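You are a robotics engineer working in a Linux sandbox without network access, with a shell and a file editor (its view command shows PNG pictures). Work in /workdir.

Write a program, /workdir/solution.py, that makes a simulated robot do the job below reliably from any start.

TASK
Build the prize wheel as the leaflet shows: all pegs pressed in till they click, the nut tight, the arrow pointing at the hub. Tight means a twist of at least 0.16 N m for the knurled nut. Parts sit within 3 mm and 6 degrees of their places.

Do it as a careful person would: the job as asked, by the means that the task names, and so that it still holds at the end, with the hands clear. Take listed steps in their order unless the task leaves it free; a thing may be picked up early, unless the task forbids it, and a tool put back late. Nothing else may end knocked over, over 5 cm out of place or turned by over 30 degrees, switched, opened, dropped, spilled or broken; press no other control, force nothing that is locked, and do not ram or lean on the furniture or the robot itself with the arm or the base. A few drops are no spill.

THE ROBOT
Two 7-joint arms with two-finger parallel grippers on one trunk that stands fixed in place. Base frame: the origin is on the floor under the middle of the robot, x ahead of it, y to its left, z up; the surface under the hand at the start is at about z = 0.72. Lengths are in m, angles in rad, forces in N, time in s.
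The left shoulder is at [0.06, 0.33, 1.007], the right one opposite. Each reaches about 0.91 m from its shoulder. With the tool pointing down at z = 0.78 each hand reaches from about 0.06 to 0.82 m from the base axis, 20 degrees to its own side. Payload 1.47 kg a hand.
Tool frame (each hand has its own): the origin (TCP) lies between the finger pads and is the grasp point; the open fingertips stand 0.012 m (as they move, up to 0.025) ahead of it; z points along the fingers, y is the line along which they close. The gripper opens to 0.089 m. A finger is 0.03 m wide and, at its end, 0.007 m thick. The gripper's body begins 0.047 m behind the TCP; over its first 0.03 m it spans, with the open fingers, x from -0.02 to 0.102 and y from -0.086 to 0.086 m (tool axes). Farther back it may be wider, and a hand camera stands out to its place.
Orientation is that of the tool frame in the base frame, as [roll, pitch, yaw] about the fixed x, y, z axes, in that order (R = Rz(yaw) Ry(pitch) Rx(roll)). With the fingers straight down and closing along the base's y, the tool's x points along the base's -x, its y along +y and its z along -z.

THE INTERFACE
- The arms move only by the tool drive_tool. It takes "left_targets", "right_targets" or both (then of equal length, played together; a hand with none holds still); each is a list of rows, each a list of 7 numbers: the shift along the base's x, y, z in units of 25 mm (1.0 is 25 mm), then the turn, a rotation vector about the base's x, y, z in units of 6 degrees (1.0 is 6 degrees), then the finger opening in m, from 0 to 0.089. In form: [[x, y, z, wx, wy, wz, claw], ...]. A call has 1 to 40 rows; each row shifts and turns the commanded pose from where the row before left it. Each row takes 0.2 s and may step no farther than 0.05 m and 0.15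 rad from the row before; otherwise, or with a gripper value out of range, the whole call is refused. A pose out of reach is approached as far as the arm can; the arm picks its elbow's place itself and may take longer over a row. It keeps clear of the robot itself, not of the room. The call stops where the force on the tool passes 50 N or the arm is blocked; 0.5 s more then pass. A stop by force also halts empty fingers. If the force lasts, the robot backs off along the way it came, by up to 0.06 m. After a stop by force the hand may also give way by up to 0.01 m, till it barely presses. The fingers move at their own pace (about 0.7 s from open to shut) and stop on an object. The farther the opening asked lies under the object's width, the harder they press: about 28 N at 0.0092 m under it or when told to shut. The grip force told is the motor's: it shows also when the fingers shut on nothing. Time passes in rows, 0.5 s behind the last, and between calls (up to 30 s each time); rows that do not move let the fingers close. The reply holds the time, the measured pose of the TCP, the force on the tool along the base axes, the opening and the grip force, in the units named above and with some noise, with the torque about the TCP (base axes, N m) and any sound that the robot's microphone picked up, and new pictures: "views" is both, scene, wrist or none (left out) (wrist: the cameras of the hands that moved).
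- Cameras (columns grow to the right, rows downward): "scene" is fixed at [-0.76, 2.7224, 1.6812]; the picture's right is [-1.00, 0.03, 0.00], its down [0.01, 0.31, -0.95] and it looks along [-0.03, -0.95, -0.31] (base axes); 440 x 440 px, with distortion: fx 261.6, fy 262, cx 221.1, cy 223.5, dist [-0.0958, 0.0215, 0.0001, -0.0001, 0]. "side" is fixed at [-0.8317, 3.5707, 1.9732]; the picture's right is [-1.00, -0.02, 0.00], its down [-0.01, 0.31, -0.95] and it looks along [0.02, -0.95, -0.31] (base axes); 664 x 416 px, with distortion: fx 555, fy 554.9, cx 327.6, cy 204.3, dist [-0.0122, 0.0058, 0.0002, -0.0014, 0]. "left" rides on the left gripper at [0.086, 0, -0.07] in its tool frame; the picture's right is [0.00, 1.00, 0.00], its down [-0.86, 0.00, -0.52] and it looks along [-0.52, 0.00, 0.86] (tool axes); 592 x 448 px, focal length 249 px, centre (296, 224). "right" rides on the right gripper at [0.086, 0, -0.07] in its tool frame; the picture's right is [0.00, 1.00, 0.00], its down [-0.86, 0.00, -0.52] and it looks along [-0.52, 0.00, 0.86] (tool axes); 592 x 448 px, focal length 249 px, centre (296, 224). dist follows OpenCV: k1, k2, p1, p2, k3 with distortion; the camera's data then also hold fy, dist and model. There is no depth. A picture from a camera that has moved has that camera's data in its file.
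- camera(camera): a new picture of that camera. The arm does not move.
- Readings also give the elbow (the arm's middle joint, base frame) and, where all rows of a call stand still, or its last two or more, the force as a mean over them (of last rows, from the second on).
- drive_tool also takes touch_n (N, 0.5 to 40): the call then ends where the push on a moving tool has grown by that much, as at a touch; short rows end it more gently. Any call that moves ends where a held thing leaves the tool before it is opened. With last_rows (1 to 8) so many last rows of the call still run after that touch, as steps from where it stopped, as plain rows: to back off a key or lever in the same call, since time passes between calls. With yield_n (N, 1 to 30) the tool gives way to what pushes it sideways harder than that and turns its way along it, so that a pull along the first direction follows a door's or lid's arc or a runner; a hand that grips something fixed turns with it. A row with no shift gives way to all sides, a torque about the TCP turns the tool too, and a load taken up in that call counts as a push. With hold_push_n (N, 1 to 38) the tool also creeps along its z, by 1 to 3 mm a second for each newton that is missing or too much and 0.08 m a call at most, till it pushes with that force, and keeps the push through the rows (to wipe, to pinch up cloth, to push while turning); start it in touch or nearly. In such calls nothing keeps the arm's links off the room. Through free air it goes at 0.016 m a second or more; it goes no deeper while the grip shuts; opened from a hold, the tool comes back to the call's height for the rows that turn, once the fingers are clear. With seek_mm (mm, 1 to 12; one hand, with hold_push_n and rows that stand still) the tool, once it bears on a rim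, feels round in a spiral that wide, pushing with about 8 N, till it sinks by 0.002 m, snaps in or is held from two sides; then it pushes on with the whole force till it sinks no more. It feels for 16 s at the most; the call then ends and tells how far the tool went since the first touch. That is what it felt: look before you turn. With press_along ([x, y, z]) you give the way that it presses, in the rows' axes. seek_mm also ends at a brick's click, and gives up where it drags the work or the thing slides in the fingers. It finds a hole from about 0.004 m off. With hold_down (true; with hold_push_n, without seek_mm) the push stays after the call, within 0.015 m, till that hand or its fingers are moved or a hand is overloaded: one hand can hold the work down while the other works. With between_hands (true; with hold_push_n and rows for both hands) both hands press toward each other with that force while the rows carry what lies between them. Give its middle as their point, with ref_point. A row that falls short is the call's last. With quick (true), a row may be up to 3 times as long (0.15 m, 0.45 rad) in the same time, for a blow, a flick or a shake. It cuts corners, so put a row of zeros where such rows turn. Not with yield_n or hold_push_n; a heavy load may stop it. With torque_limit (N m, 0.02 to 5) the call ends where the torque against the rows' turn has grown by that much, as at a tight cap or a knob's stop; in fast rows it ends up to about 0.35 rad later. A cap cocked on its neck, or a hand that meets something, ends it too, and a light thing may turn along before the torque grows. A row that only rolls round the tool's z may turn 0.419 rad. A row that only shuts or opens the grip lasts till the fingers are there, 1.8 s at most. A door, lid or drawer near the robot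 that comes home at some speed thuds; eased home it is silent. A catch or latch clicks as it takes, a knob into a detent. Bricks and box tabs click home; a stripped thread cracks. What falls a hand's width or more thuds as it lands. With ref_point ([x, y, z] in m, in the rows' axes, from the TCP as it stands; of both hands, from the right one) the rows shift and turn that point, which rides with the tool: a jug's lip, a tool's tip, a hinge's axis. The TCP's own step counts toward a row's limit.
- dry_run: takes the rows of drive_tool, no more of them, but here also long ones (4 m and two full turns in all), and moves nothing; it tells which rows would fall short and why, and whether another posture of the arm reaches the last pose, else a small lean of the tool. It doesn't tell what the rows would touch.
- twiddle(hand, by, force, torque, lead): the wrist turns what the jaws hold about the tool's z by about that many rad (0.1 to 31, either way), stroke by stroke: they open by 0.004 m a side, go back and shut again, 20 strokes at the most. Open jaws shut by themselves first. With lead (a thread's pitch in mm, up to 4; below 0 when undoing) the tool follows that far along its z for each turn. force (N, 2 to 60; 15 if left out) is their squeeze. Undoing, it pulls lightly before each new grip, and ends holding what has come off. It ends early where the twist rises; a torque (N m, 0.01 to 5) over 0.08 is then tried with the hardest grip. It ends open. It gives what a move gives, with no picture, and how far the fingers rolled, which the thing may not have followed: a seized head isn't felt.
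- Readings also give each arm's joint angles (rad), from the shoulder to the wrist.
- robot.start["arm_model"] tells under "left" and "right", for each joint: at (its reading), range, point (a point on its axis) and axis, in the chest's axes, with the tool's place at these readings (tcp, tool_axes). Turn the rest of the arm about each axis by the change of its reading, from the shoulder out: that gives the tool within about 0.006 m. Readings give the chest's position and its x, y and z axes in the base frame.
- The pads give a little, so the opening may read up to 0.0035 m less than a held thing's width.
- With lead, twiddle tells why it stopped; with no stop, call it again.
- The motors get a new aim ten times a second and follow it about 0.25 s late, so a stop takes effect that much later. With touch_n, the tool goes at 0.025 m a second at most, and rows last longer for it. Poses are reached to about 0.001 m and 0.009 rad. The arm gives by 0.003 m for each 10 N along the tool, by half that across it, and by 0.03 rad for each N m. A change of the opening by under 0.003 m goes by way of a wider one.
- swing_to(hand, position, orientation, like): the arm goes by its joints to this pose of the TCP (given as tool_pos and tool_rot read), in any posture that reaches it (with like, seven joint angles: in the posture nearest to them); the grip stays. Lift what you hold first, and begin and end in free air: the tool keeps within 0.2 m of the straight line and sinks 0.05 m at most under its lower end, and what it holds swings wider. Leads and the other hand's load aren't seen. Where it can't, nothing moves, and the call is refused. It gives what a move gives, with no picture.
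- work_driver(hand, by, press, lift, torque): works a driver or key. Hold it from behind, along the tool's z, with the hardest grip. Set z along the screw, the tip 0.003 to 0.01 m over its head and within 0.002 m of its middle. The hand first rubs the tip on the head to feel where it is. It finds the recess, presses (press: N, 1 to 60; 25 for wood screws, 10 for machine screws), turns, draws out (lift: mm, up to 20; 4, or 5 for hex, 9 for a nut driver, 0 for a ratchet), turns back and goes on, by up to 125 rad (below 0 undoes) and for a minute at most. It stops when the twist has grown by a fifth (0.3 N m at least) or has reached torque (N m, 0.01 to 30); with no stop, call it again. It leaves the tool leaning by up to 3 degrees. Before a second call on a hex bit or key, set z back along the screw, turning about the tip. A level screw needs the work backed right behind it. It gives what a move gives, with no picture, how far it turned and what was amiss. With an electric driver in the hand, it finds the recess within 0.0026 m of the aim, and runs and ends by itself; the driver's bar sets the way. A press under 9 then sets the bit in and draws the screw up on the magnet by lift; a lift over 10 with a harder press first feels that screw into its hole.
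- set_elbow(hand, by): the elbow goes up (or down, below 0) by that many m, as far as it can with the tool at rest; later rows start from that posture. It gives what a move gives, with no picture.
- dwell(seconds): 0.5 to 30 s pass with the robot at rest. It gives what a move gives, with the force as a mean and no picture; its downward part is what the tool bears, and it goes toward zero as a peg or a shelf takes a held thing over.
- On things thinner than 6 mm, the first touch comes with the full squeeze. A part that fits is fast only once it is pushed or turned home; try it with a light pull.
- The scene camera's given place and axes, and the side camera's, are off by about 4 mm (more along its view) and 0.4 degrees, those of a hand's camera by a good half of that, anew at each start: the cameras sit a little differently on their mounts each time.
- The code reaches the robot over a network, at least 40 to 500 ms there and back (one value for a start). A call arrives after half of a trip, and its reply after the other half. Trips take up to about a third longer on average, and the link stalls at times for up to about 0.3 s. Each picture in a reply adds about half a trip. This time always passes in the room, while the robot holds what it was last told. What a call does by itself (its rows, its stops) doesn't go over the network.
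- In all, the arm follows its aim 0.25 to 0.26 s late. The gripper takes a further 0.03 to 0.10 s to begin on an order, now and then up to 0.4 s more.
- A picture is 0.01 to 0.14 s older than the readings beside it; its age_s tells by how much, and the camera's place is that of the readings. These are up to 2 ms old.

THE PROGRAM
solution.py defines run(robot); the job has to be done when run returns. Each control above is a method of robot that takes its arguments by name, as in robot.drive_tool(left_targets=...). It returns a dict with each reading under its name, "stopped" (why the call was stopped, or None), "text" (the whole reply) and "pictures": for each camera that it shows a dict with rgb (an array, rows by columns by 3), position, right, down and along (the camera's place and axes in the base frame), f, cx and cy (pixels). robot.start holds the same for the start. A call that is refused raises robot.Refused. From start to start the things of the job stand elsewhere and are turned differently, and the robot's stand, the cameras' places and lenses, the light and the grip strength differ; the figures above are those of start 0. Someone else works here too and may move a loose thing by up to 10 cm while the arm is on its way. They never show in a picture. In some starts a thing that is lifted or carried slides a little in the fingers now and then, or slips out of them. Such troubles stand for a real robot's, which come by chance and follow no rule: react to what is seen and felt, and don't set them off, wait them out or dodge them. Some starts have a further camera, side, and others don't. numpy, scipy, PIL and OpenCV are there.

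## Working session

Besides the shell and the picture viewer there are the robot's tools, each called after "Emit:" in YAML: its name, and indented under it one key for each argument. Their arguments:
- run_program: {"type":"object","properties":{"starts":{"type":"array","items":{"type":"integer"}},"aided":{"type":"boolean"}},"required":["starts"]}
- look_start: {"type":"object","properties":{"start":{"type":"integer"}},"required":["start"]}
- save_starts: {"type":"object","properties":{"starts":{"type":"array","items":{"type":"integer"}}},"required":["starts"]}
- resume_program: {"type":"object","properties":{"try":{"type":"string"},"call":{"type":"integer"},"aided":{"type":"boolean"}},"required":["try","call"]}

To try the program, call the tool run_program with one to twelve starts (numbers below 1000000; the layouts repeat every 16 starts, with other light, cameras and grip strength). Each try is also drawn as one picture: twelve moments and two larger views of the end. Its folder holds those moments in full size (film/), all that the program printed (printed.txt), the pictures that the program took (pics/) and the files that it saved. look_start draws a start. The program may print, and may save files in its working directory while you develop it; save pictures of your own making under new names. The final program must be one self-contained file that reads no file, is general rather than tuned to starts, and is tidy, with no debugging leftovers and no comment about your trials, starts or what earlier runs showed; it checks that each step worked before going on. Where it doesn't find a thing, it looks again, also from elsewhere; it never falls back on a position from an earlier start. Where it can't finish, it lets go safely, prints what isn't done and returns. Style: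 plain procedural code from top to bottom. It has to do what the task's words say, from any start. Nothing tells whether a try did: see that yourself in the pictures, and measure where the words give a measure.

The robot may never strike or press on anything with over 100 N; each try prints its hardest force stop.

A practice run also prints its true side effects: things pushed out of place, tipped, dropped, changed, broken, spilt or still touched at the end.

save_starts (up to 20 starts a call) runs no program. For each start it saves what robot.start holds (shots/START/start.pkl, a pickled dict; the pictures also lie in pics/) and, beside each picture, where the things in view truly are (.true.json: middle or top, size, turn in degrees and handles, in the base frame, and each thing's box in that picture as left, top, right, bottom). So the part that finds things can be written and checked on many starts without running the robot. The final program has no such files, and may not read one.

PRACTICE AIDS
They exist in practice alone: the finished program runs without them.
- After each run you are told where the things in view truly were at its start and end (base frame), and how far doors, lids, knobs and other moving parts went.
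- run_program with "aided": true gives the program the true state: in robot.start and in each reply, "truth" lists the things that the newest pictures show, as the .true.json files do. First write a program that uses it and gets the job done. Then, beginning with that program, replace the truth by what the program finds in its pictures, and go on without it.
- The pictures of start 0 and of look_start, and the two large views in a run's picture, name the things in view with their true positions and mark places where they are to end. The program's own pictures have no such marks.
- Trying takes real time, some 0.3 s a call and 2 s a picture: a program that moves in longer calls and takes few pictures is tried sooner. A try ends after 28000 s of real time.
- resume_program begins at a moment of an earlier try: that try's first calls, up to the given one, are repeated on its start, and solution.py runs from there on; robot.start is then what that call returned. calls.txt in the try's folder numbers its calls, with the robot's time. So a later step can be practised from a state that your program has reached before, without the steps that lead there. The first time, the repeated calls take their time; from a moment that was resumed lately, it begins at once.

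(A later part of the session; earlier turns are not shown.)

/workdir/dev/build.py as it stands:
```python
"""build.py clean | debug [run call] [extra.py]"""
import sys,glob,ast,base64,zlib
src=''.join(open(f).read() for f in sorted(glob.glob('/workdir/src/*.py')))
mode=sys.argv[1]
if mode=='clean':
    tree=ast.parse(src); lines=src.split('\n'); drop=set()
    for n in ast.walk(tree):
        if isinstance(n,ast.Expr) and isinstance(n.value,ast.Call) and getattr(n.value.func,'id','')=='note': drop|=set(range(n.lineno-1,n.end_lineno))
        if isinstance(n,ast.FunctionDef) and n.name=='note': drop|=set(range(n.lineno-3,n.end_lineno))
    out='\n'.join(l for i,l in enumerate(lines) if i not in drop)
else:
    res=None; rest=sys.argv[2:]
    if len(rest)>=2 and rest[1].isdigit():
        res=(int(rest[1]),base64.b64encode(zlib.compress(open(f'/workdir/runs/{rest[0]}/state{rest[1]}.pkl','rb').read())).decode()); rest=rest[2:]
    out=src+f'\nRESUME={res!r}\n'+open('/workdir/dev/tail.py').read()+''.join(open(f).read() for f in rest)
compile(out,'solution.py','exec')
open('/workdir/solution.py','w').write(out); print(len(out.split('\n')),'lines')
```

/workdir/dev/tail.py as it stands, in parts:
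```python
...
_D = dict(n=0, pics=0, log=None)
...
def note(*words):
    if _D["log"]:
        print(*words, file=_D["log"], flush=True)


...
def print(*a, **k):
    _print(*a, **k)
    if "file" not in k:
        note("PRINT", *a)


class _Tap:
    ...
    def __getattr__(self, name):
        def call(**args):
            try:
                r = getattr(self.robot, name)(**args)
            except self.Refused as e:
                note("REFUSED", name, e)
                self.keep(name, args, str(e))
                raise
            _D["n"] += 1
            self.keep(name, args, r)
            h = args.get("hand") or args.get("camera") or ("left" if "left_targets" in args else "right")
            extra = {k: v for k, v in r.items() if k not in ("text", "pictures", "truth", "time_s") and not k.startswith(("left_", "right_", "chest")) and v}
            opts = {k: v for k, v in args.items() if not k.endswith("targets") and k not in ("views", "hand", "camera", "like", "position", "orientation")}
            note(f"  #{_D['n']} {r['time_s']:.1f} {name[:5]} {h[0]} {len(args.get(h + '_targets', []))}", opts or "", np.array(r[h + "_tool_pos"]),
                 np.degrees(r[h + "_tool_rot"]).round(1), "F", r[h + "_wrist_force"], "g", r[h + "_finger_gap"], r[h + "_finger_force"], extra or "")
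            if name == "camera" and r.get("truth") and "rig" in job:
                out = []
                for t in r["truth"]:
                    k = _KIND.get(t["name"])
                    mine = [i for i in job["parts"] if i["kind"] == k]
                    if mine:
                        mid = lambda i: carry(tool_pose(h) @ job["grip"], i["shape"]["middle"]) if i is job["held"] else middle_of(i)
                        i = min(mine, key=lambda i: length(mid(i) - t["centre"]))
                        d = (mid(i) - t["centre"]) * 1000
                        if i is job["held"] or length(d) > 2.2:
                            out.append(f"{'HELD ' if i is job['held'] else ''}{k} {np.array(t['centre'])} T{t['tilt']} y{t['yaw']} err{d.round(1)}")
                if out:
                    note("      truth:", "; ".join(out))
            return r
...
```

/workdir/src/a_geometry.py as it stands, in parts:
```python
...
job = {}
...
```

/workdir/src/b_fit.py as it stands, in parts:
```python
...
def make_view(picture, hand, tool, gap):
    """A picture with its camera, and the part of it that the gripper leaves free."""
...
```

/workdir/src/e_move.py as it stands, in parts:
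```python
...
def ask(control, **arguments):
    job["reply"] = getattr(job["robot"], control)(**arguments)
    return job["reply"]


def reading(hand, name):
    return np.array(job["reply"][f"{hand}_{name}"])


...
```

Emit:
run_program:
  starts: [1,3,6,9]
  aided: true

```text
start 1: the program ran to its end; ended at 16 s after 6 calls; force stops 0; side effects: none; picture: runs/009_start1/film.png
truly, at the start (base frame, m): brass bush middle [0.756, 0.228, 0.738], turned 21.0 degrees; numbered wheel middle [0.55, 0.275, 0.748], turned -90.0 degrees; pointer post middle [0.49, -0.24, 0.769], turned -90.0 degrees; arrow pointer middle [0.671, -0.226, 0.739], turned 124.0 degrees; wheel peg middle [0.442, -0.09, 0.75], turned -76.0 degrees; wheel peg middle [0.53, -0.115, 0.75], turned -90.0 degrees; wheel peg middle [0.603, -0.094, 0.75], turned 70.0 degrees; wheel peg middle [0.685, -0.106, 0.75], turned 39.0 degrees; wheel peg middle [0.479, -0.144, 0.75], turned -90.0 degrees; wheel peg middle [0.581, -0.197, 0.75], turned 75.0 degrees; wheel peg middle [0.606, -0.159, 0.75], turned 144.0 degrees; wheel peg middle [0.64, -0.17, 0.75], turned -90.0 degrees; knurled nut middle [0.534, -0.255, 0.739], turned -147.0 degrees; prize wheel base middle [0.588, 0.04, 0.771], turned -90.0 degrees; brown job board middle [0.61, 0.04, 0.732], turned -90.0 degrees
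truly, at the end (base frame, m): brass bush middle [0.756, 0.228, 0.738], turned 21.0 degrees; numbered wheel middle [0.55, 0.275, 0.748], turned -90.0 degrees; pointer post middle [0.49, -0.24, 0.769], turned -90.0 degrees; arrow pointer middle [0.671, -0.226, 0.739], turned 124.0 degrees; wheel peg middle [0.442, -0.09, 0.75], turned -76.0 degrees; wheel peg middle [0.53, -0.115, 0.75], turned -90.0 degrees; wheel peg middle [0.603, -0.094, 0.75], turned 70.0 degrees; wheel peg middle [0.685, -0.106, 0.75], turned 39.0 degrees; wheel peg middle [0.479, -0.144, 0.75], turned -90.0 degrees; wheel peg middle [0.581, -0.197, 0.75], turned 75.0 degrees; wheel peg middle [0.606, -0.159, 0.75], turned 144.0 degrees; wheel peg middle [0.64, -0.17, 0.75], turned -90.0 degrees; knurled nut middle [0.534, -0.255, 0.739], turned -147.0 degrees; prize wheel base middle [0.588, 0.04, 0.771], turned -90.0 degrees; brown job board middle [0.61, 0.04, 0.732], turned -90.0 degrees; blue job board middle [0.665, -0.105, 0.526], turned -90.0 degrees
Traceback (most recent call last):
  File "solution.py", line 1697, in run
    _run(_Tap(robot))
    ~~~~^^^^^^^^^^^^^
  File "solution.py", line 1586, in run
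    build()
    ~~~~~^^
  File "solution.py", line 1564, in build
    first_survey()
    ~~~~~~~~~~~~^^
  File "solution.py", line 1204, in first_survey
    views, rig = view_zone(*ZONES[0]) + view_zone(*ZONES[1]), job["rig"]
                 ~~~~~~~~~^^^^^^^^^^^
  File "solution.py", line 1159, in view_zone
    views.append(look(hand))
                 ~~~~^^^^^^
  File "solution.py", line 1109, in look
    reply = ask("camera", camera=hand)
  File "solution.py", line 954, in ask
    job["reply"] = getattr(job["robot"], control)(**arguments)
                   ~~~~~~~~~~~~~~~~~~~~~~~~~~~~~~^^^^^^^^^^^^^
  File "solution.py", line 1646, in call
    note(f"  #{_D['n']} {r['time_s']:.1f} {name[:5]} {h[0]} {len(args.get(h + '_targets', []))}", opts or "", np.array(r[h + "_tool_pos"]),
                         ~^^^^^^^^^^
KeyError: 'time_s'

start 3: the program ran to its end; ended at 12 s after 6 calls; force stops 0; side effects: none; picture: runs/009_start3/film.png
truly, at the start (base frame, m): brass bush middle [0.675, 0.286, 0.738], turned 89.0 degrees; numbered wheel middle [0.525, 0.275, 0.748], turned 170.0 degrees; pointer post middle [0.49, -0.24, 0.769], turned -90.0 degrees; arrow pointer middle [0.719, -0.115, 0.739], turned -16.0 degrees; wheel peg middle [0.416, -0.082, 0.738], turned 36.0 degrees; wheel peg middle [0.517, -0.084, 0.75], turned 106.0 degrees; wheel peg middle [0.572, -0.085, 0.75], turned 154.0 degrees; wheel peg middle [0.623, -0.098, 0.75], turned -179.0 degrees; wheel peg middle [0.43, -0.17, 0.738], turned -111.0 degrees; wheel peg middle [0.53, -0.17, 0.75], turned -90.0 degrees; wheel peg middle [0.555, -0.143, 0.75], turned 9.0 degrees; wheel peg middle [0.67, -0.135, 0.75], turned 65.0 degrees; knurled nut middle [0.53, -0.243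, 0.739], turned -166.0 degrees; prize wheel base middle [0.588, 0.04, 0.771], turned -90.0 degrees; brown job board middle [0.61, 0.04, 0.732], turned -90.0 degrees
truly, at the end (base frame, m): brass bush middle [0.675, 0.286, 0.738], turned 89.0 degrees; numbered wheel middle [0.525, 0.275, 0.748], turned 170.0 degrees; pointer post middle [0.49, -0.24, 0.769], turned -90.0 degrees; arrow pointer middle [0.719, -0.115, 0.739], turned -16.0 degrees; wheel peg middle [0.416, -0.082, 0.738], turned 36.0 degrees; wheel peg middle [0.517, -0.084, 0.75], turned 106.0 degrees; wheel peg middle [0.572, -0.085, 0.75], turned 154.0 degrees; wheel peg middle [0.623, -0.098, 0.75], turned -179.0 degrees; wheel peg middle [0.43, -0.17, 0.738], turned -111.0 degrees; wheel peg middle [0.53, -0.17, 0.75], turned -90.0 degrees; wheel peg middle [0.555, -0.143, 0.75], turned 9.0 degrees; wheel peg middle [0.67, -0.135, 0.75], turned 65.0 degrees; knurled nut middle [0.53, -0.243, 0.739], turned -166.0 degrees; prize wheel base middle [0.588, 0.04, 0.771], turned -90.0 degrees; brown job board middle [0.61, 0.04, 0.732], turned -90.0 degrees; prize wheel leaflet middle [0.895, -0.018, 0.853], turned -88.0 degrees
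Traceback (most recent call last):
  File "solution.py", line 1697, in run
    _run(_Tap(robot))
    ~~~~^^^^^^^^^^^^^
  File "solution.py", line 1586, in run
    build()
    ~~~~~^^
  File "solution.py", line 1564, in build
    first_survey()
    ~~~~~~~~~~~~^^
  File "solution.py", line 1204, in first_survey
    views, rig = view_zone(*ZONES[0]) + view_zone(*ZONES[1]), job["rig"]
                 ~~~~~~~~~^^^^^^^^^^^
  File "solution.py", line 1159, in view_zone
    views.append(look(hand))
                 ~~~~^^^^^^
  File "solution.py", line 1109, in look
    reply = ask("camera", camera=hand)
  File "solution.py", line 954, in ask
    job["reply"] = getattr(job["robot"], control)(**arguments)
                   ~~~~~~~~~~~~~~~~~~~~~~~~~~~~~~^^^^^^^^^^^^^
  File "solution.py", line 1646, in call
    note(f"  #{_D['n']} {r['time_s']:.1f} {name[:5]} {h[0]} {len(args.get(h + '_targets', []))}", opts or "", np.array(r[h + "_tool_pos"]),
                         ~^^^^^^^^^^
KeyError: 'time_s'

start 6: the program ran to its end; ended at 12 s after 6 calls; force stops 0; side effects: none; picture: runs/009_start6/film.png
truly, at the start (base frame, m): brass bush middle [0.676, 0.088, 0.738], turned 35.0 degrees; numbered wheel middle [0.55, 0.175, 0.748], turned -90.0 degrees; pointer post middle [0.49, -0.34, 0.769], turned -90.0 degrees; arrow pointer middle [0.611, -0.392, 0.739], turned -164.0 degrees; wheel peg middle [0.418, -0.229, 0.738], turned 114.0 degrees; wheel peg middle [0.555, -0.191, 0.75], turned -134.0 degrees; wheel peg middle [0.586, -0.185, 0.75], turned -5.0 degrees; wheel peg middle [0.669, -0.228, 0.75], turned 27.0 degrees; wheel peg middle [0.515, -0.285, 0.75], turned -123.0 degrees; wheel peg middle [0.542, -0.257, 0.75], turned 89.0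 degrees; wheel peg middle [0.603, -0.29, 0.75], turned -2.0 degrees; wheel peg middle [0.658, -0.266, 0.75], turned 11.0 degrees; knurled nut middle [0.546, -0.337, 0.739], turned -48.0 degrees; prize wheel base middle [0.587, -0.06, 0.771], turned -90.0 degrees; brown job board middle [0.61, -0.06, 0.732], turned -90.0 degrees
truly, at the end (base frame, m): brass bush middle [0.676, 0.088, 0.738], turned 35.0 degrees; numbered wheel middle [0.55, 0.175, 0.748], turned -90.0 degrees; pointer post middle [0.49, -0.34, 0.769], turned -90.0 degrees; arrow pointer middle [0.611, -0.392, 0.739], turned -164.0 degrees; wheel peg middle [0.418, -0.229, 0.738], turned 114.0 degrees; wheel peg middle [0.555, -0.191, 0.75], turned -134.0 degrees; wheel peg middle [0.586, -0.185, 0.75], turned -5.0 degrees; wheel peg middle [0.669, -0.228, 0.75], turned 27.0 degrees; wheel peg middle [0.515, -0.285, 0.75], turned -123.0 degrees; wheel peg middle [0.542, -0.257, 0.75], turned 89.0 degrees; wheel peg middle [0.603, -0.29, 0.75], turned -2.0 degrees; wheel peg middle [0.658, -0.266, 0.75], turned 11.0 degrees; knurled nut middle [0.546, -0.337, 0.739], turned -48.0 degrees; prize wheel base middle [0.587, -0.06, 0.771], turned -90.0 degrees; brown job board middle [0.61, -0.06, 0.732], turned -90.0 degrees
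Traceback (most recent call last):
  File "solution.py", line 1697, in run
    _run(_Tap(robot))
    ~~~~^^^^^^^^^^^^^
  File "solution.py", line 1586, in run
    build()
    ~~~~~^^
  File "solution.py", line 1564, in build
    first_survey()
    ~~~~~~~~~~~~^^
  File "solution.py", line 1204, in first_survey
    views, rig = view_zone(*ZONES[0]) + view_zone(*ZONES[1]), job["rig"]
                 ~~~~~~~~~^^^^^^^^^^^
  File "solution.py", line 1159, in view_zone
    views.append(look(hand))
                 ~~~~^^^^^^
  File "solution.py", line 1109, in look
    reply = ask("camera", camera=hand)
  File "solution.py", line 954, in ask
    job["reply"] = getattr(job["robot"], control)(**arguments)
                   ~~~~~~~~~~~~~~~~~~~~~~~~~~~~~~^^^^^^^^^^^^^
  File "solution.py", line 1646, in call
    note(f"  #{_D['n']} {r['time_s']:.1f} {name[:5]} {h[0]} {len(args.get(h + '_targets', []))}", opts or "", np.array(r[h + "_tool_pos"]),
                         ~^^^^^^^^^^
KeyError: 'time_s'

start 9: the program ran to its end; ended at 13 s after 6 calls; force stops 0; side effects: none; picture: runs/009_start9/film.png
truly, at the start (base frame, m): brass bush middle [0.712, 0.238, 0.738], turned 104.0 degrees; numbered wheel middle [0.539, 0.325, 0.748], turned 11.0 degrees; pointer post middle [0.49, -0.24, 0.769], turned -90.0 degrees; arrow pointer middle [0.717, -0.303, 0.739], turned 6.0 degrees; wheel peg middle [0.469, -0.095, 0.75], turned -94.0 degrees; wheel peg middle [0.503, -0.112, 0.75], turned 160.0 degrees; wheel peg middle [0.56, -0.108, 0.75], turned -143.0 degrees; wheel peg middle [0.625, -0.141, 0.75], turned 132.0 degrees; wheel peg middle [0.442, -0.164, 0.75], turned 77.0 degrees; wheel peg middle [0.544, -0.227, 0.75], turned -65.0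 degrees; wheel peg middle [0.585, -0.17, 0.75], turned -90.0 degrees; wheel peg middle [0.632, -0.195, 0.75], turned -30.0 degrees; knurled nut middle [0.544, -0.271, 0.739], turned 82.0 degrees; prize wheel base middle [0.588, 0.04, 0.771], turned -90.0 degrees; brown job board middle [0.61, 0.04, 0.732], turned -90.0 degrees
truly, at the end (base frame, m): brass bush middle [0.712, 0.238, 0.738], turned 104.0 degrees; numbered wheel middle [0.539, 0.325, 0.748], turned 11.0 degrees; pointer post middle [0.49, -0.24, 0.769], turned -90.0 degrees; arrow pointer middle [0.717, -0.303, 0.739], turned 6.0 degrees; wheel peg middle [0.469, -0.095, 0.75], turned -94.0 degrees; wheel peg middle [0.503, -0.112, 0.75], turned 160.0 degrees; wheel peg middle [0.56, -0.108, 0.75], turned -143.0 degrees; wheel peg middle [0.625, -0.141, 0.75], turned 132.0 degrees; wheel peg middle [0.442, -0.164, 0.75], turned 77.0 degrees; wheel peg middle [0.544, -0.227, 0.75], turned -65.0 degrees; wheel peg middle [0.585, -0.17, 0.75], turned -90.0 degrees; wheel peg middle [0.632, -0.195, 0.75], turned -30.0 degrees; knurled nut middle [0.544, -0.271, 0.739], turned 82.0 degrees; prize wheel base middle [0.588, 0.04, 0.771], turned -90.0 degrees; brown job board middle [0.61, 0.04, 0.732], turned -90.0 degrees
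Traceback (most recent call last):
  File "solution.py", line 1697, in run
    _run(_Tap(robot))
    ~~~~^^^^^^^^^^^^^
  File "solution.py", line 1586, in run
    build()
    ~~~~~^^
  File "solution.py", line 1564, in build
    first_survey()
    ~~~~~~~~~~~~^^
  File "solution.py", line 1204, in first_survey
    views, rig = view_zone(*ZONES[0]) + view_zone(*ZONES[1]), job["rig"]
                 ~~~~~~~~~^^^^^^^^^^^
  File "solution.py", line 1159, in view_zone
    views.append(look(hand))
                 ~~~~^^^^^^
  File "solution.py", line 1109, in look
    reply = ask("camera", camera=hand)
  File "solution.py", line 954, in ask
    job["reply"] = getattr(job["robot"], control)(**arguments)
                   ~~~~~~~~~~~~~~~~~~~~~~~~~~~~~~^^^^^^^^^^^^^
  File "solution.py", line 1646, in call
    note(f"  #{_D['n']} {r['time_s']:.1f} {name[:5]} {h[0]} {len(args.get(h + '_targets', []))}", opts or "", np.array(r[h + "_tool_pos"]),
                         ~^^^^^^^^^^
KeyError: 'time_s'
```

```bash
cd /workdir && cat runs/009_start1/log.txt | head -8; python - <<'EOF'
p='/workdir/src/e_move.py'; s=open(p).read()
s=s.replace('''    reply = ask("camera", camera=hand)
    view = make_view(reply["pictures"][hand], hand''','''    picture = job["robot"].camera(camera=hand)["pictures"][hand]
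    view = make_view(picture, hand''')
open(p,'w').write(s)
p='/workdir/dev/tail.py'; s=open(p).read()
s=s.replace('''            note(f"  #{_D['n']} {r['time_s']:.1f} {name[:5]}''','''            note(f"  #{_D['n']} camera {h[0]} pic {_D['pics']}") if name == "camera" else note(f"  #{_D['n']} {r['time_s']:.1f} {name[:5]}''')
s=s.replace('''            if name == "camera" and r.get''','''            _D["pics"] += name == "camera"
            if name == "camera" and r.get''')
open(p,'w').write(s)
EOF
python dev/build.py debug
```

```text
  #1 2.7 drive r 1  [ 0.5012 -0.2757  0.9993] [180.    0.  179.9] F [0.3, 0.4, -0.3] g 0.0887 0.0 {"right joints allow a turn about the tool's z of": [5.934, -0.873]}
  #2 6.7 swing r 0  [ 0.4797 -0.5599  0.9999] [-179.9    0.1  -20. ] F [-0.1, -1.0, 0.0] g 0.0887 0.0 
  #3 7.8 drive l 1  [0.4554 0.0816 1.0271] [180.    0.  179.9] F [0.0, 0.1, 0.1] g 0.0889 0.0 {"left joints allow a turn about the tool's z of": [0.349, -5.585]}
  #4 11.6 swing l 0  [0.4795 0.5603 0.9996] [-180.     0.    19.9] F [-0.7, -0.6, -0.6] g 0.0889 0.1 
  #5 15.0 drive r 7 {'quick': True} [ 0.5497 -0.2344  0.9381] [ 179.8    4.9 -112.3] F [0.0, 0.8, 0.4] g 0.0887 0.0 {"right joints allow a turn about the tool's z of": [0.873, -5.061]}
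PRINT Traceback (most recent call last):
  File "solution.py", line 1697, in run
    _run(_Tap(robot))
1701 lines
```

Emit:
run_program:
  starts: [1]
  aided: true

```text
start 1: the program ran to its end; ended at 42 s after 21 calls; force stops 0; side effects: none; picture: runs/010_start1/film.png
truly, at the start (base frame, m): brass bush middle [0.756, 0.228, 0.738], turned 21.0 degrees; numbered wheel middle [0.55, 0.275, 0.748], turned -90.0 degrees; pointer post middle [0.49, -0.24, 0.769], turned -90.0 degrees; arrow pointer middle [0.671, -0.226, 0.739], turned 124.0 degrees; wheel peg middle [0.442, -0.09, 0.75], turned -76.0 degrees; wheel peg middle [0.53, -0.115, 0.75], turned -90.0 degrees; wheel peg middle [0.603, -0.094, 0.75], turned 70.0 degrees; wheel peg middle [0.685, -0.106, 0.75], turned 39.0 degrees; wheel peg middle [0.479, -0.144, 0.75], turned -90.0 degrees; wheel peg middle [0.581, -0.197, 0.75], turned 75.0 degrees; wheel peg middle [0.606, -0.159, 0.75], turned 144.0 degrees; wheel peg middle [0.64, -0.17, 0.75], turned -90.0 degrees; knurled nut middle [0.534, -0.255, 0.739], turned -147.0 degrees; prize wheel base middle [0.588, 0.04, 0.771], turned -90.0 degrees; brown job board middle [0.61, 0.04, 0.732], turned -90.0 degrees
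truly, at the end (base frame, m): brass bush middle [0.756, 0.228, 0.738], turned 21.0 degrees; numbered wheel middle [0.55, 0.275, 0.748], turned -90.0 degrees; pointer post middle [0.49, -0.24, 0.769], turned -90.0 degrees; arrow pointer middle [0.671, -0.226, 0.739], turned 124.0 degrees; wheel peg middle [0.442, -0.09, 0.75], turned -76.0 degrees; wheel peg middle [0.53, -0.115, 0.75], turned -90.0 degrees; wheel peg middle [0.603, -0.094, 0.75], turned 70.0 degrees; wheel peg middle [0.685, -0.106, 0.75], turned 39.0 degrees; wheel peg middle [0.479, -0.144, 0.75], turned -90.0 degrees; wheel peg middle [0.581, -0.197, 0.75], turned 75.0 degrees; wheel peg middle [0.606, -0.159, 0.75], turned 144.0 degrees; wheel peg middle [0.64, -0.17, 0.75], turned -90.0 degrees; knurled nut middle [0.534, -0.255, 0.739], turned -147.0 degrees; prize wheel base middle [0.588, 0.04, 0.771], turned -90.0 degrees; brown job board middle [0.61, 0.04, 0.732], turned -90.0 degrees; prize wheel leaflet middle [0.915, 0.099, 0.853], turned -91.0 degrees
Traceback (most recent call last):
  File "solution.py", line 1698, in run
    _run(_Tap(robot))
    ~~~~^^^^^^^^^^^^^
  File "solution.py", line 1586, in run
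    build()
    ~~~~~^^
  File "solution.py", line 1575, in build
    advance(kind)
    ~~~~~~~^^^^^^
  File "solution.py", line 1682, in advance
    return _advance(kind)
  File "solution.py", line 1542, in advance
    pick(item, move)
    ~~~~^^^^^^^^^^^^
  File "solution.py", line 1293, in pick
    travel(hand, shifted(grasp, UP * rise), 0.002)
    ~~~~~~^^^^^^^^^^^^^^^^^^^^^^^^^^^^^^^^^^^^^^^^
  File "solution.py", line 1091, in travel
    fly(hand, goal)
    ~~~^^^^^^^^^^^^
  File "solution.py", line 1065, in fly
    points = np.vstack(gripper_points(round(max(job["gap"][hand], reading(hand, "finger_gap")), 2)))
                                      ~~~~~^^^^^^^^^^^^^^^^^^^^^^^^^^^^^^^^^^^^^^^^^^^^^^^^^^^^^^^
TypeError: type numpy.ndarray doesn't define __round__ method
```

```bash
cd /workdir && grep -v '^  #' runs/010_start1/log.txt | cut -c1-250 | head -30; python - <<'EOF'
p='/workdir/src/e_move.py'; s=open(p).read()
s=s.replace('''    return np.array(job["reply"][f"{hand}_{name}"])''','''    return np.float64(job["reply"][f"{hand}_{name}"])''')
open(p,'w').write(s)
p='/workdir/dev/tail.py'; s=open(p).read()
s=s.replace('''"right_", "chest"))''','''"right_", "chest", "left joints", "right joints"))''')
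open(p,'w').write(s)
import numpy as np; print(repr(np.float64([1,2])),repr(np.float64(1)))
EOF
python dev/build.py debug
```

```text
seed post [ 0.536 -0.256  0.741] 0.23 [ 0.5193 -0.2544  0.7481] 111
seed post [ 0.49  -0.24   0.769] 0.7 [ 0.4901 -0.2402  0.769 ] 0
seed arrow [ 0.65  -0.24   0.739] 0.77 [ 0.6715 -0.2259  0.739 ] 0
seed bush [0.751 0.228 0.739] 0.82 [0.7562 0.2278 0.738 ] 0
seed nut [ 0.534 -0.258  0.739] 0.65 [ 0.534  -0.2552  0.739 ] 0
seed peg [ 0.478 -0.144  0.738] 0.85 [ 0.4791 -0.1438  0.7506] 0
seed peg [ 0.582 -0.198  0.738] 0.84 [ 0.5812 -0.1972  0.7506] 0
seed peg [ 0.686 -0.106  0.738] 0.86 [ 0.6856 -0.106   0.7506] 0
seed peg [ 0.606 -0.16   0.738] 0.81 [ 0.6064 -0.159   0.7506] 0
seed peg [ 0.444 -0.09   0.753] 0.84 [ 0.4422 -0.0897  0.7506] 0
seed peg [ 0.604 -0.094  0.738] 0.83 [ 0.6034 -0.0938  0.7506] 0
seed peg [ 0.53  -0.114  0.753] 0.91 [ 0.5302 -0.1147  0.7512] 0
seed peg [ 0.638 -0.17   0.753] 0.89 [ 0.6405 -0.1703  0.7511] 0
rig [0.6107 0.0398 0.732 ] {'right': array([ 0.9, -0. ,  3.2,  1.9,  2.3,  1.6]), 'left': array([ 0.6, -1.9,  0.5, -0.6, -6.3, -6.3])}
stock [] [('wheel', [0.5505, 0.2747, 0.748], 0), ('post', [0.4901, -0.2401, 0.769], 0), ('arrow', [0.6715, -0.2258, 0.739], 0), ('bush', [0.7563, 0.2278, 0.738], 0), ('nut', [0.534, -0.2552, 0.739], 0), ('peg', [0.4791, -0.1438, 0.7506], 0), ('peg', 
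===== bush call 21 cpu 19
plan bush left cost 1.51 to seat 0 lean 4 pitch 4
PRINT Traceback (most recent call last):
  File "solution.py", line 1698, in run
    _run(_Tap(robot))
    ~~~~^^^^^^^^^^^^^
  File "solution.py", line 1586, in run
    build()
    ~~~~~^^
  File "solution.py", line 1575, in build
    advance(kind)
    ~~~~~~~^^^^^^
  File "solution.py", line 1682, in advance
    return _advance(kind)
  File "solution.py", line 1542, in advance
array([1., 2.]) np.float64(1.0)
1701 lines
```

Emit:
run_program:
  starts: [1]
  aided: true

```text
start 1: the program ran to its end; ended at 2310 s after 1884 calls; force stops 0; side effects: none; picture: runs/011_start1/film.png
truly, at the start (base frame, m): brass bush middle [0.756, 0.228, 0.738], turned 21.0 degrees; numbered wheel middle [0.55, 0.275, 0.748], turned -90.0 degrees; pointer post middle [0.49, -0.24, 0.769], turned -90.0 degrees; arrow pointer middle [0.671, -0.226, 0.739], turned 124.0 degrees; wheel peg middle [0.442, -0.09, 0.75], turned -76.0 degrees; wheel peg middle [0.53, -0.115, 0.75], turned -90.0 degrees; wheel peg middle [0.603, -0.094, 0.75], turned 70.0 degrees; wheel peg middle [0.685, -0.106, 0.75], turned 39.0 degrees; wheel peg middle [0.479, -0.144, 0.75], turned -90.0 degrees; wheel peg middle [0.581, -0.197, 0.75], turned 75.0 degrees; wheel peg middle [0.606, -0.159, 0.75], turned 144.0 degrees; wheel peg middle [0.64, -0.17, 0.75], turned -90.0 degrees; knurled nut middle [0.534, -0.255, 0.739], turned -147.0 degrees; prize wheel base middle [0.588, 0.04, 0.771], turned -90.0 degrees; brown job board middle [0.61, 0.04, 0.732], turned -90.0 degrees
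truly, at the end (base frame, m): brass bush middle [0.562, 0.042, 0.758], turned 50.0 degrees; numbered wheel middle [0.669, 0.237, 0.748], turned -85.0 degrees; pointer post middle [0.49, -0.24, 0.769], turned -90.0 degrees; arrow pointer middle [0.671, -0.226, 0.739], turned 124.0 degrees; wheel peg middle [0.442, -0.09, 0.75], turned -76.0 degrees; wheel peg middle [0.53, -0.115, 0.75], turned -90.0 degrees; wheel peg middle [0.603, -0.094, 0.75], turned 70.0 degrees; wheel peg middle [0.685, -0.106, 0.75], turned 39.0 degrees; wheel peg middle [0.479, -0.144, 0.75], turned -90.0 degrees; wheel peg middle [0.581, -0.197, 0.75], turned 75.0 degrees; wheel peg middle [0.606, -0.159, 0.75], turned 144.0 degrees; wheel peg middle [0.64, -0.17, 0.75], turned -90.0 degrees; knurled nut middle [0.534, -0.255, 0.739], turned -147.0 degrees
bush fitted
wheel: the wheel won't go in
wheel: the wheel won't go in
wheel: the wheel won't go in
wheel: the wheel won't go in
wheel: the wheel won't go in
wheel: the wheel won't go in
wheel: the wheel won't go in
wheel: the wheel won't go in
Not fitted: 1 wheel, 1 post, 1 arrow, 1 nut, 8 peg
```

```bash
cd /workdir; sed -n '/===== bush/,/===== wheel/p' runs/011_start1/log.txt | cut -c1-200
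```

```text
===== bush call 21 cpu 19
plan bush left cost 1.52 to seat 0 lean 4 pitch 4
  #22 59.4 drive l 7 {'quick': True} [0.7506 0.229  0.7927] [ 180.     4.1 -149.8] F [0.1, -0.4, 0.0] g 0.0391 0.1 
  #23 60.4 drive l 1  [0.7552 0.2264 0.793 ] [ 180.     4.  -149.9] F [0.7, 0.0, 0.1] g 0.0391 0.1 
  #24 camera l pic 8
hover bush 0.64 [ 0.26 -0.07 -0.  ]
  #25 62.3 drive l 1  [0.7547 0.2267 0.7809] [ 180.     4.  -149.8] F [-1.3, -0.2, -0.9] g 0.0391 0.1 
  #26 64.0 drive l 4 {'touch_n': 7} [0.7573 0.2266 0.766 ] [ 180.     4.1 -149.9] F [0.4, 0.1, 0.0] g 0.0391 0.1 
  #27 65.4 drive l 2 {'touch_n': 7} [0.756  0.2283 0.7601] [ 180.     4.1 -149.8] F [0.4, 0.3, 0.2] g 0.0391 0.1 
  #28 66.4 drive l 1  [0.7546 0.2254 0.76  ] [ 180.     4.1 -149.9] F [-0.7, 0.6, 0.6] g 0.0391 0.0 
  #29 67.6 drive l 1  [0.7558 0.2265 0.7602] [-179.9    4.1 -149.8] F [0.1, 0.7, 0.0] g 0.0391 0.2 
  #30 68.7 drive l 1  [0.7545 0.2268 0.7591] [ 180.     4.1 -149.8] F [-0.6, 0.5, 0.1] g 0.0391 0.0 
  #31 69.8 drive l 1  [0.755  0.2266 0.7602] [ 179.8    3.7 -149.9] F [0.5, -0.6, -0.4] g 0.0391 0.0 
  #32 71.5 drive l 1  [0.7548 0.2268 0.7596] [ 179.8    3.6 -149.9] F [0.1, 0.6, 0.2] g 0.0275 25.9 
gripped bush 0.0275 25.9 [-0.5 -0.2 19.7]
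  #33 75.4 drive l 13  [0.5646 0.036  0.8537] [ 180.     3.8 -120.1] F [-0.3, 0.1, -0.4] g 0.0275 26.3 
  #34 76.5 drive l 1  [0.5651 0.0376 0.8519] [ 179.5    3.6 -120.1] F [-0.4, 0.1, 0.1] g 0.0275 25.9 
  #35 camera l pic 9
      truth: HELD bush [0.566 0.039 0.831] T0 y51.0 err[-0.   0.5 -1.1]
rig shift [-0.25  0.05 -0.  ]
in hand bush 0.71 [-0.32 -0.07 -0.  ] [ 0.   0.3 -0. ]
in hand bush 0.74 [-0.97 -0.04  0.69] [-0.   0.4  0. ]
  #36 78.6 drive l 3  [0.5652 0.0376 0.8521] [ 179.5    3.6 -120.1] F [-0.4, 0.5, -1.0] g 0.0275 25.9 
  #37 79.8 drive l 1  [0.5643 0.0399 0.8472] [-180.     3.8 -120.1] F [0.3, 0.1, 0.0] g 0.0275 25.3 
  #38 80.8 drive l 1  [0.5647 0.0383 0.8429] [ 179.8    4.2 -120.6] F [0.4, -0.2, -1.2] g 0.0275 26.1 
  #39 82.0 drive l 1  [0.5638 0.0376 0.8382] [ 179.8    4.2 -120.1] F [-0.5, 0.4, -0.3] g 0.0275 25.9 
  #40 83.0 drive l 1  [0.564  0.0373 0.8411] [ 179.6    3.5 -120.2] F [-0.2, -0.9, -0.4] g 0.0275 25.8 
  #41 84.2 drive l 1  [0.5648 0.0382 0.8403] [ 179.8    4.2 -120.1] F [0.2, -0.2, 0.0] g 0.0275 25.5 
  #42 85.2 drive l 1  [0.5634 0.0381 0.8394] [ 179.7    4.2 -120.1] F [-0.4, -0.4, -0.2] g 0.0275 25.5 
  #43 86.3 drive l 1  [0.5646 0.038  0.8409] [ 180.     3.7 -120.1] F [0.3, -0.7, -1.4] g 0.0275 25.7 
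  #44 87.4 drive l 1  [0.5645 0.0382 0.8409] [ 180.     3.7 -120.1] F [0.2, -0.3, -0.6] g 0.0275 25.5 
slide 61.3 [-0.2 -0.4] [ 0.3  0.  -0.1] [ 0.6 -0.8  0.4]
  #45 88.5 drive l 1  [0.5647 0.0374 0.8389] [ 179.8    4.2 -120.6] F [1.0, 0.8, -0.9] g 0.0275 25.7 
slide 59.3 [-0.4  0.4] [-0.2  0.1  0.4] [1.4 0.3 0.1]
  #46 89.6 drive l 1  [0.5635 0.0373 0.8362] [ 179.7    4.2 -120.1] F [0.1, -0.8, -0.2] g 0.0275 26.2 
slide 56.6 [0.8 0.5] [-0.3  0.  -0.1] [ 0.5 -1.3  0.8]
  #47 90.7 drive l 1  [0.5647 0.0392 0.8343] [ 179.9    3.8 -120.1] F [-0.1, -0.3, -0.3] g 0.0275 25.6 
slide 54.7 [-0.4 -1.4] [ 0.2  0.  -0.1] [ 0.3 -0.8  0.7]
  #48 91.8 drive l 1  [0.5651 0.0391 0.8257] [-180.     3.7 -120.1] F [-0.4, 0.6, -0.4] g 0.0275 25.7 
slide 46.1 [-0.8 -1.3] [ 0.3  0.  -0.1] [0.  0.1 0.6]
  #49 92.9 drive l 1  [0.5647 0.038  0.8157] [ 179.6    4.1 -120.2] F [-3.3, 1.1, 0.4] g 0.0275 25.7 
slide 36.1 [-0.4 -0.2] [-0.2 -0.1 -0. ] [-2.9  0.6  1.4]
  #50 94.0 drive l 1  [0.5647 0.0383 0.8071] [ 179.7    4.2 -120.1] F [0.3, 0.5, -0.5] g 0.0275 25.6 
slide 27.5 [-0.4 -0.5] [-0.3  0.  -0.1] [0.7 0.  0.5]
  #51 95.0 drive l 1  [0.5643 0.0379 0.798 ] [ 179.7    3.9 -120.4] F [0.1, 2.4, -0.5] g 0.0275 26.2 
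slide 18.4 [-0.  -0.1] [-0.  -0.1  0.2] [0.5 1.9 0.5]
  #52 96.1 drive l 1  [0.5644 0.0379 0.7896] [ 179.8    4.  -120.4] F [-0.2, 3.0, 0.7] g 0.0275 26.3 
slide 10.0 [-0.1 -0.1] [-0.1  0.   0.2] [0.2 2.5 1.7]
  #53 97.2 drive l 1  [0.5642 0.0381 0.7807] [ 179.8    3.9 -120.5] F [0.9, 0.4, 0.4] g 0.0275 25.5 
slide 1.1 [ 0.1 -0.3] [ 0.  -0.   0.3] [ 1.3 -0.1  1.4]
  #54 98.3 drive l 1  [0.5645 0.0379 0.7796] [ 179.8    3.9 -119.9] F [0.2, 1.3, 1.5] g 0.0275 25.5 
slide 0.0 [-0.2 -0.1] [ 0.  -0.  -0.3] [0.6 0.8 2.5]
  #55 99.4 drive l 1  [0.5645 0.0379 0.7796] [ 179.8    3.9 -120. ] F [-1.8, 1.3, 6.2] g 0.0275 25.2 
slide 0.0 [-0.2 -0.1] [ 0.  -0.  -0.2] [-1.4  0.8  7.2]
  #56 100.7 drive l 1  [0.5646 0.0379 0.7795] [ 179.8    3.9 -120.4] F [-4.8, 2.8, 10.1] g 0.0275 25.5 
slide -0.1 [-0.3 -0.1] [ 0.  -0.   0.2] [-4.4  2.3 11.1]
  #57 101.8 drive l 1  [0.5645 0.038  0.7796] [ 180.     3.9 -120.5] F [0.2, -0.5, 3.1] g 0.0275 25.4 
  #58 102.8 drive l 1  [0.564  0.0383 0.7796] [ 179.9    3.9 -120.5] F [1.5, -0.6, 1.4] g 0.0275 26.2 
  #59 104.1 drive l 1  [0.5629 0.0394 0.7783] [ 179.9    3.9 -120.5] F [-0.4, 0.0, 0.3] g 0.0396 0.1 
  #60 105.9 drive l 4  [0.563  0.0374 0.8195] [ 179.9    3.9 -120.5] F [-0.9, 1.0, -0.7] g 0.0396 0.1 
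  #61 camera l pic 10
fitted bush 0.6 0.7
PRINT bush fitted
===== wheel call 61 cpu 20
```

```bash
cd /workdir && sed -n '/===== wheel/,$p' runs/011_start1/log.txt | head -90 | cut -c1-200
```

```text
===== wheel call 61 cpu 20
plan wheel left cost 0.2 to seat 0 lean 0 pitch 0
  #62 109.8 drive l 11 {'quick': True} [0.5501 0.2748 0.8109] [179.7  -0.1 -59.9] F [0.5, -0.2, -0.7] g 0.0468 0.1 
  #63 110.9 drive l 1  [0.551  0.2744 0.8133] [-179.9    0.3  -59.9] F [-0.7, 0.8, 0.0] g 0.0468 0.1 
  #64 camera l pic 11
hover wheel 0.56 [-0.18  0.42 -0.  ]
  #65 112.8 drive l 1  [0.5499 0.2756 0.8016] [-179.8   -0.4  -59.9] F [0.2, 0.5, 0.1] g 0.0468 0.1 
  #66 114.9 drive l 6 {'touch_n': 7} [0.5507 0.2755 0.7767] [179.8  -0.1 -59.9] F [0.9, -0.3, -1.1] g 0.0468 0.1 
  #67 116.2 drive l 2 {'touch_n': 7} [0.5512 0.2752 0.7694] [-179.9    0.3  -59.9] F [0.5, 0.1, -0.2] g 0.0468 0.1 
  #68 117.3 drive l 1  [0.5491 0.2742 0.7698] [179.9  -0.2 -60.4] F [-0.2, -0.7, -0.9] g 0.0468 0.0 
  #69 118.4 drive l 1  [0.5515 0.2758 0.7699] [179.9  -0.2 -59.9] F [0.7, 0.6, 0.0] g 0.0468 0.1 
  #70 119.5 drive l 1  [0.5502 0.2752 0.7699] [-179.8    0.2  -59.9] F [1.4, -0.1, -0.2] g 0.0468 0.0 
  #71 120.8 drive l 1  [0.5502 0.2751 0.77  ] [-179.9    0.2  -60. ] F [-1.0, 0.1, 1.6] g 0.0345 25.8 
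gripped wheel 0.0345 25.8 [ 0.3 -0.1 19.4]
  #72 124.3 drive l 12  [0.5673 0.0385 0.862 ] [-179.8    0.2  -60. ] F [-0.9, 0.3, -1.8] g 0.0345 26.6 
  #73 125.5 drive l 1  [0.5654 0.041  0.8636] [-179.9    0.3  -59.9] F [-0.1, -1.0, -1.5] g 0.0345 26.6 
  #74 camera l pic 12
      truth: HELD wheel [0.566 0.041 0.842] T0 y-90.0 err[-0.5 -0.1 -0.8]
rig shift [0. 0. 0.]
in hand wheel 0.7 [ 0.43 -0.31  0.62] [ 0.1  0.2 -0.1]
in hand wheel 0.7 [ 0.44 -0.29  0.68] [ 0.2  0.2 -0.1]
  #75 127.7 drive l 3  [0.5655 0.0408 0.8637] [-179.9    0.2  -59.9] F [-0.4, 0.5, -1.8] g 0.0345 25.5 
  #76 128.8 drive l 1  [0.5645 0.0395 0.8593] [-179.9    0.3  -60.5] F [0.3, -0.7, -1.4] g 0.0345 26.1 
  #77 129.9 drive l 1  [0.5643 0.0402 0.8541] [179.6   0.7 -60.4] F [0.4, -0.9, -1.9] g 0.0345 25.6 
  #78 130.9 drive l 1  [0.5652 0.0412 0.8508] [-179.9    0.4  -60.4] F [0.7, 0.0, -2.0] g 0.0345 25.8 
  #79 132.1 drive l 1  [0.565  0.0404 0.8513] [-179.9    0.4  -59.9] F [-0.8, -0.7, -2.4] g 0.0345 25.1 
  #80 133.2 drive l 1  [0.5661 0.0404 0.8506] [180.    0.4 -60.4] F [-0.5, 0.6, -1.8] g 0.0345 26.4 
  #81 134.3 drive l 1  [0.5649 0.0404 0.8511] [180.    0.4 -60.4] F [0.1, 0.6, -2.2] g 0.0345 25.7 
  #82 135.3 drive l 1  [0.566  0.0393 0.8512] [180.    0.4 -59.9] F [0.0, 0.3, -0.8] g 0.0345 25.7 
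  #83 136.4 drive l 1  [0.5651 0.0404 0.8508] [-180.     0.4  -60.4] F [0.0, 0.7, -2.2] g 0.0345 26.3 
slide 48.2 [ 0.2 -0.2] [0.  0.1 0.1] [ 0.4  0.2 -0.4]
  #84 137.5 drive l 1  [0.5648 0.0405 0.8493] [-180.     0.4  -60.4] F [-0.4, -0.6, -1.0] g 0.0345 25.8 
slide 46.7 [ 0.5 -0.3] [0.  0.1 0.1] [ 0.  -1.1  0.8]
  #85 138.7 drive l 1  [0.5649 0.0407 0.8474] [-180.     0.5  -60.4] F [0.7, -0.7, -0.6] g 0.0345 25.9 
slide 44.8 [ 0.4 -0.5] [-0.1  0.   0.1] [ 1.1 -1.2  1.2]
  #86 139.8 drive l 1  [0.5662 0.0407 0.8461] [-180.     0.4  -60.4] F [-0.2, 0.1, -1.1] g 0.0345 25.5 
slide 43.5 [-0.9 -0.5] [0.  0.1 0.1] [ 0.2 -0.4  0.7]
  #87 140.9 drive l 1  [0.5655 0.04   0.8376] [-180.     0.5  -60.1] F [-0.5, -0.5, -1.3] g 0.0345 25.6 
slide 35.0 [-0.2  0.2] [-0.1 -0.  -0.2] [-0.1 -1.   0.5]
  #88 142.7 drive l 1  [0.5655 0.0395 0.8281] [179.8   0.6 -60. ] F [-2.4, 0.2, -1.7] g 0.0345 25.7 
slide 25.5 [-0.2  0.7] [-0.1 -0.3 -0.3] [-2.  -0.3  0.1]
  #89 143.8 drive l 1  [0.5662 0.0388 0.8244] [179.7   0.5 -60.5] F [-6.6, 1.8, 6.4] g 0.0332 26.1 
slide 21.8 [-0.9  1.4] [ 0.1 -0.3  0.2] [-6.2  1.3  8.2]
  #90 144.9 drive l 1  [0.5659 0.0388 0.8231] [-179.9    0.1  -60.3] F [-4.8, 0.4, 5.3] g 0.0332 25.7 
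slide 20.5 [-0.6  1.4] [0.2 0.3 0.1] [-4.4 -0.1  7.1]
  #91 145.9 drive l 1  [0.5657 0.039  0.8226] [-179.8   -0.1  -60.4] F [-3.9, 0.0, 6.8] g 0.0332 26.2 
slide 20.0 [-0.4  1.2] [0.4 0.5 0.1] [-3.5 -0.5  8.6]
  #92 147.1 drive l 1  [0.5657 0.0391 0.8215] [-179.8   -0.1  -60.4] F [-5.4, -0.3, 8.7] g 0.0332 26.0 
slide 18.9 [-0.4  1.1] [0.4 0.5 0.1] [-5.  -0.8 10.5]
  #93 148.2 drive l 1  [0.5656 0.0391 0.8207] [-179.7   -0.1  -60.3] F [1.9, -2.9, 0.3] g 0.0332 25.3 
  #94 149.3 drive l 1  [0.5656 0.039  0.8206] [-179.8    0.2  -60.3] F [2.5, -2.1, 2.0] g 0.0332 25.6 
  #95 150.4 drive l 1  [0.5657 0.039  0.8206] [-179.9    0.3  -60.3] F [0.7, -1.8, 2.8] g 0.0332 25.6 
  #96 151.5 drive l 1  [0.5657 0.0389 0.8205] [-179.9    0.5  -60.2] F [2.8, -1.0, 0.8] g 0.0332 25.1 
  #97 155.0 drive l 9  [0.5632 0.0402 0.8609] [180.    0.8 -60.3] F [0.3, -0.4, -1.5] g 0.0332 25.6 
  #98 camera l pic 13
      truth: bush [0.561 0.042 0.758] T0 y50.0 err[ 4.5 -2.  -0.4]; HELD wheel [0.563 0.041 0.839] T3 y-83.0 err[ 0.6 -0.9 -1.1]
rig shift [0. 0. 0.]
in hand wheel 0.59 [-1.5   0.14 -0.09] [ 0.2 -2.2 -0.2]
in hand wheel 0.61 [-1.53  0.15 -0.17] [ 0.2 -2.3 -1.1]
  #99 157.3 drive l 2  [0.5658 0.041  0.8634] [179.8  -1.5 -60.3] F [-0.5, -0.1, -2.1] g 0.0332 25.8 
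  #100 camera l pic 14
      truth: bush [0.561 0.042 0.758] T0 y50.0 err[ 4.5 -2.  -0.4]; HELD wheel [0.566 0.041 0.841] T1 y-83.0 err[-0.  -0.3 -0.5]
rig shift [0. 0. 0.]
in hand wheel 0.62 [-0.35 -0.29  0.31] [ 0.  -0.1 -0.9]
in hand wheel 0.62 [-0.35 -0.27  0.35] [ 0.1 -0.1 -0.9]
  #101 159.6 drive l 3  [0.5658 0.0411 0.8632] [179.8  -1.5 -60.3] F [0.9, -0.4, -2.3] g 0.0332 25.9 
  #102 160.7 drive l 1  [0.5658 0.0398 0.8575] [179.5  -1.9 -61.3] F [-0.2, 0.3, -1.7] g 0.0332 26.3 
  #103 161.8 drive l 1  [0.5646 0.0398 0.8522] [-180.    -2.1  -61.3] F [-0.5, -0.8, -1.9] g 0.0332 26.3 
  #104 162.9 drive l 1  [0.5647 0.0398 0.852 ] [-180.    -2.1  -61.3] F [-0.5, 0.2, -2.2] g 0.0332 25.7 
  #105 164.0 drive l 1  [0.5659 0.0396 0.8514] [179.5  -1.9 -61.3] F [0.0, -0.4, -1.8] g 0.0332 25.6 
  #106 165.1 drive l 1  [0.5672 0.0394 0.8513] [179.8  -1.5 -61.7] F [0.0, 0.2, -1.6] g 0.0332 25.6 
  #107 166.3 drive l 1  [0.5646 0.0404 0.851 ] [179.8  -2.  -61.3] F [0.7, 0.1, -2.3] g 0.0332 25.9 
  #108 167.4 drive l 1  [0.5657 0.04   0.8518] [179.8  -2.  -61.3] F [-0.9, -0.6, -1.4] g 0.0332 25.5 
slide 48.9 [-0.3  0. ] [ 0.1  0.  -0.1] [-1.8 -0.2  0.9]
  #109 168.5 drive l 1  [0.5658 0.04   0.8494] [179.8  -2.  -61.3] F [0.5, -0.4, -1.6] g 0.0332 25.9 
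slide 46.5 [-0.4  0. ] [ 0.1  0.  -0.1] [-0.4  0.   0.7]
  #110 169.6 drive l 1  [0.5653 0.0401 0.8491] [179.9  -2.1 -61.3] F [0.2, 0.1, 2.0] g 0.0332 25.5 
slide 46.2 [ 0.1 -0.1] [ 0.1  0.2 -0.1] [-0.7  0.5  4.3]
  #111 170.7 drive l 1  [0.5653 0.04   0.8491] [179.9  -2.1 -61.3] F [1.7, -0.1, 3.3] g 0.0332 26.2 
slide 46.2 [0.1 0. ] [ 0.1  0.2 -0.1] [0.8 0.3 5.6]
  #112 171.7 drive l 1  [0.5646 0.0401 0.8494] [179.9  -2.1 -61.3] F [1.4, -0.3, 2.6] g 0.0332 25.8 
  #113 173.2 drive l 1  [0.5649 0.0401 0.8494] [179.6  -1.8 -61.3] F [1.2, -0.3, -1.0] g 0.0332 25.8 
  #114 174.3 drive l 1  [0.5654 0.0402 0.8531] [179.7  -1.9 -61.3] F [-0.4, 0.7, -2.2] g 0.0332 25.8 
  #115 175.4 drive l 1  [0.5655 0.0399 0.8519] [179.7  -1.9 -61.3] F [-0.2, 0.3, -2.1] g 0.0332 26.3 
  #116 176.5 drive l 1  [0.5665 0.0409 0.851 ] [179.7  -1.9 -61.3] F [0.0, -0.3, -2.3] g 0.0332 25.8 
  #117 177.6 drive l 1  [0.5665 0.0399 0.8521] [-179.9   -2.1  -61.8] F [0.3, 0.7, -2.3] g 0.0332 26.5 
  #118 178.7 drive l 1  [0.5655 0.04   0.8517] [179.9  -1.4 -61.3] F [0.4, -0.1, -2.2] g 0.0332 26.2 
  #119 179.8 drive l 1  [0.5669 0.0392 0.8506] [179.6  -1.8 -61.3] F [0.5, -0.3, -1.6] g 0.0332 25.9 
  #120 181.0 drive l 1  [0.5655 0.0402 0.851 ] [-179.9   -2.1  -61.3] F [0.2, -0.3, -1.8] g 0.0332 25.6 
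  #121 182.2 drive l 1  [0.5667 0.0402 0.8512] [179.6  -1.8 -61.3] F [-0.4, -0.4, -2.0] g 0.0332 25.5 
```

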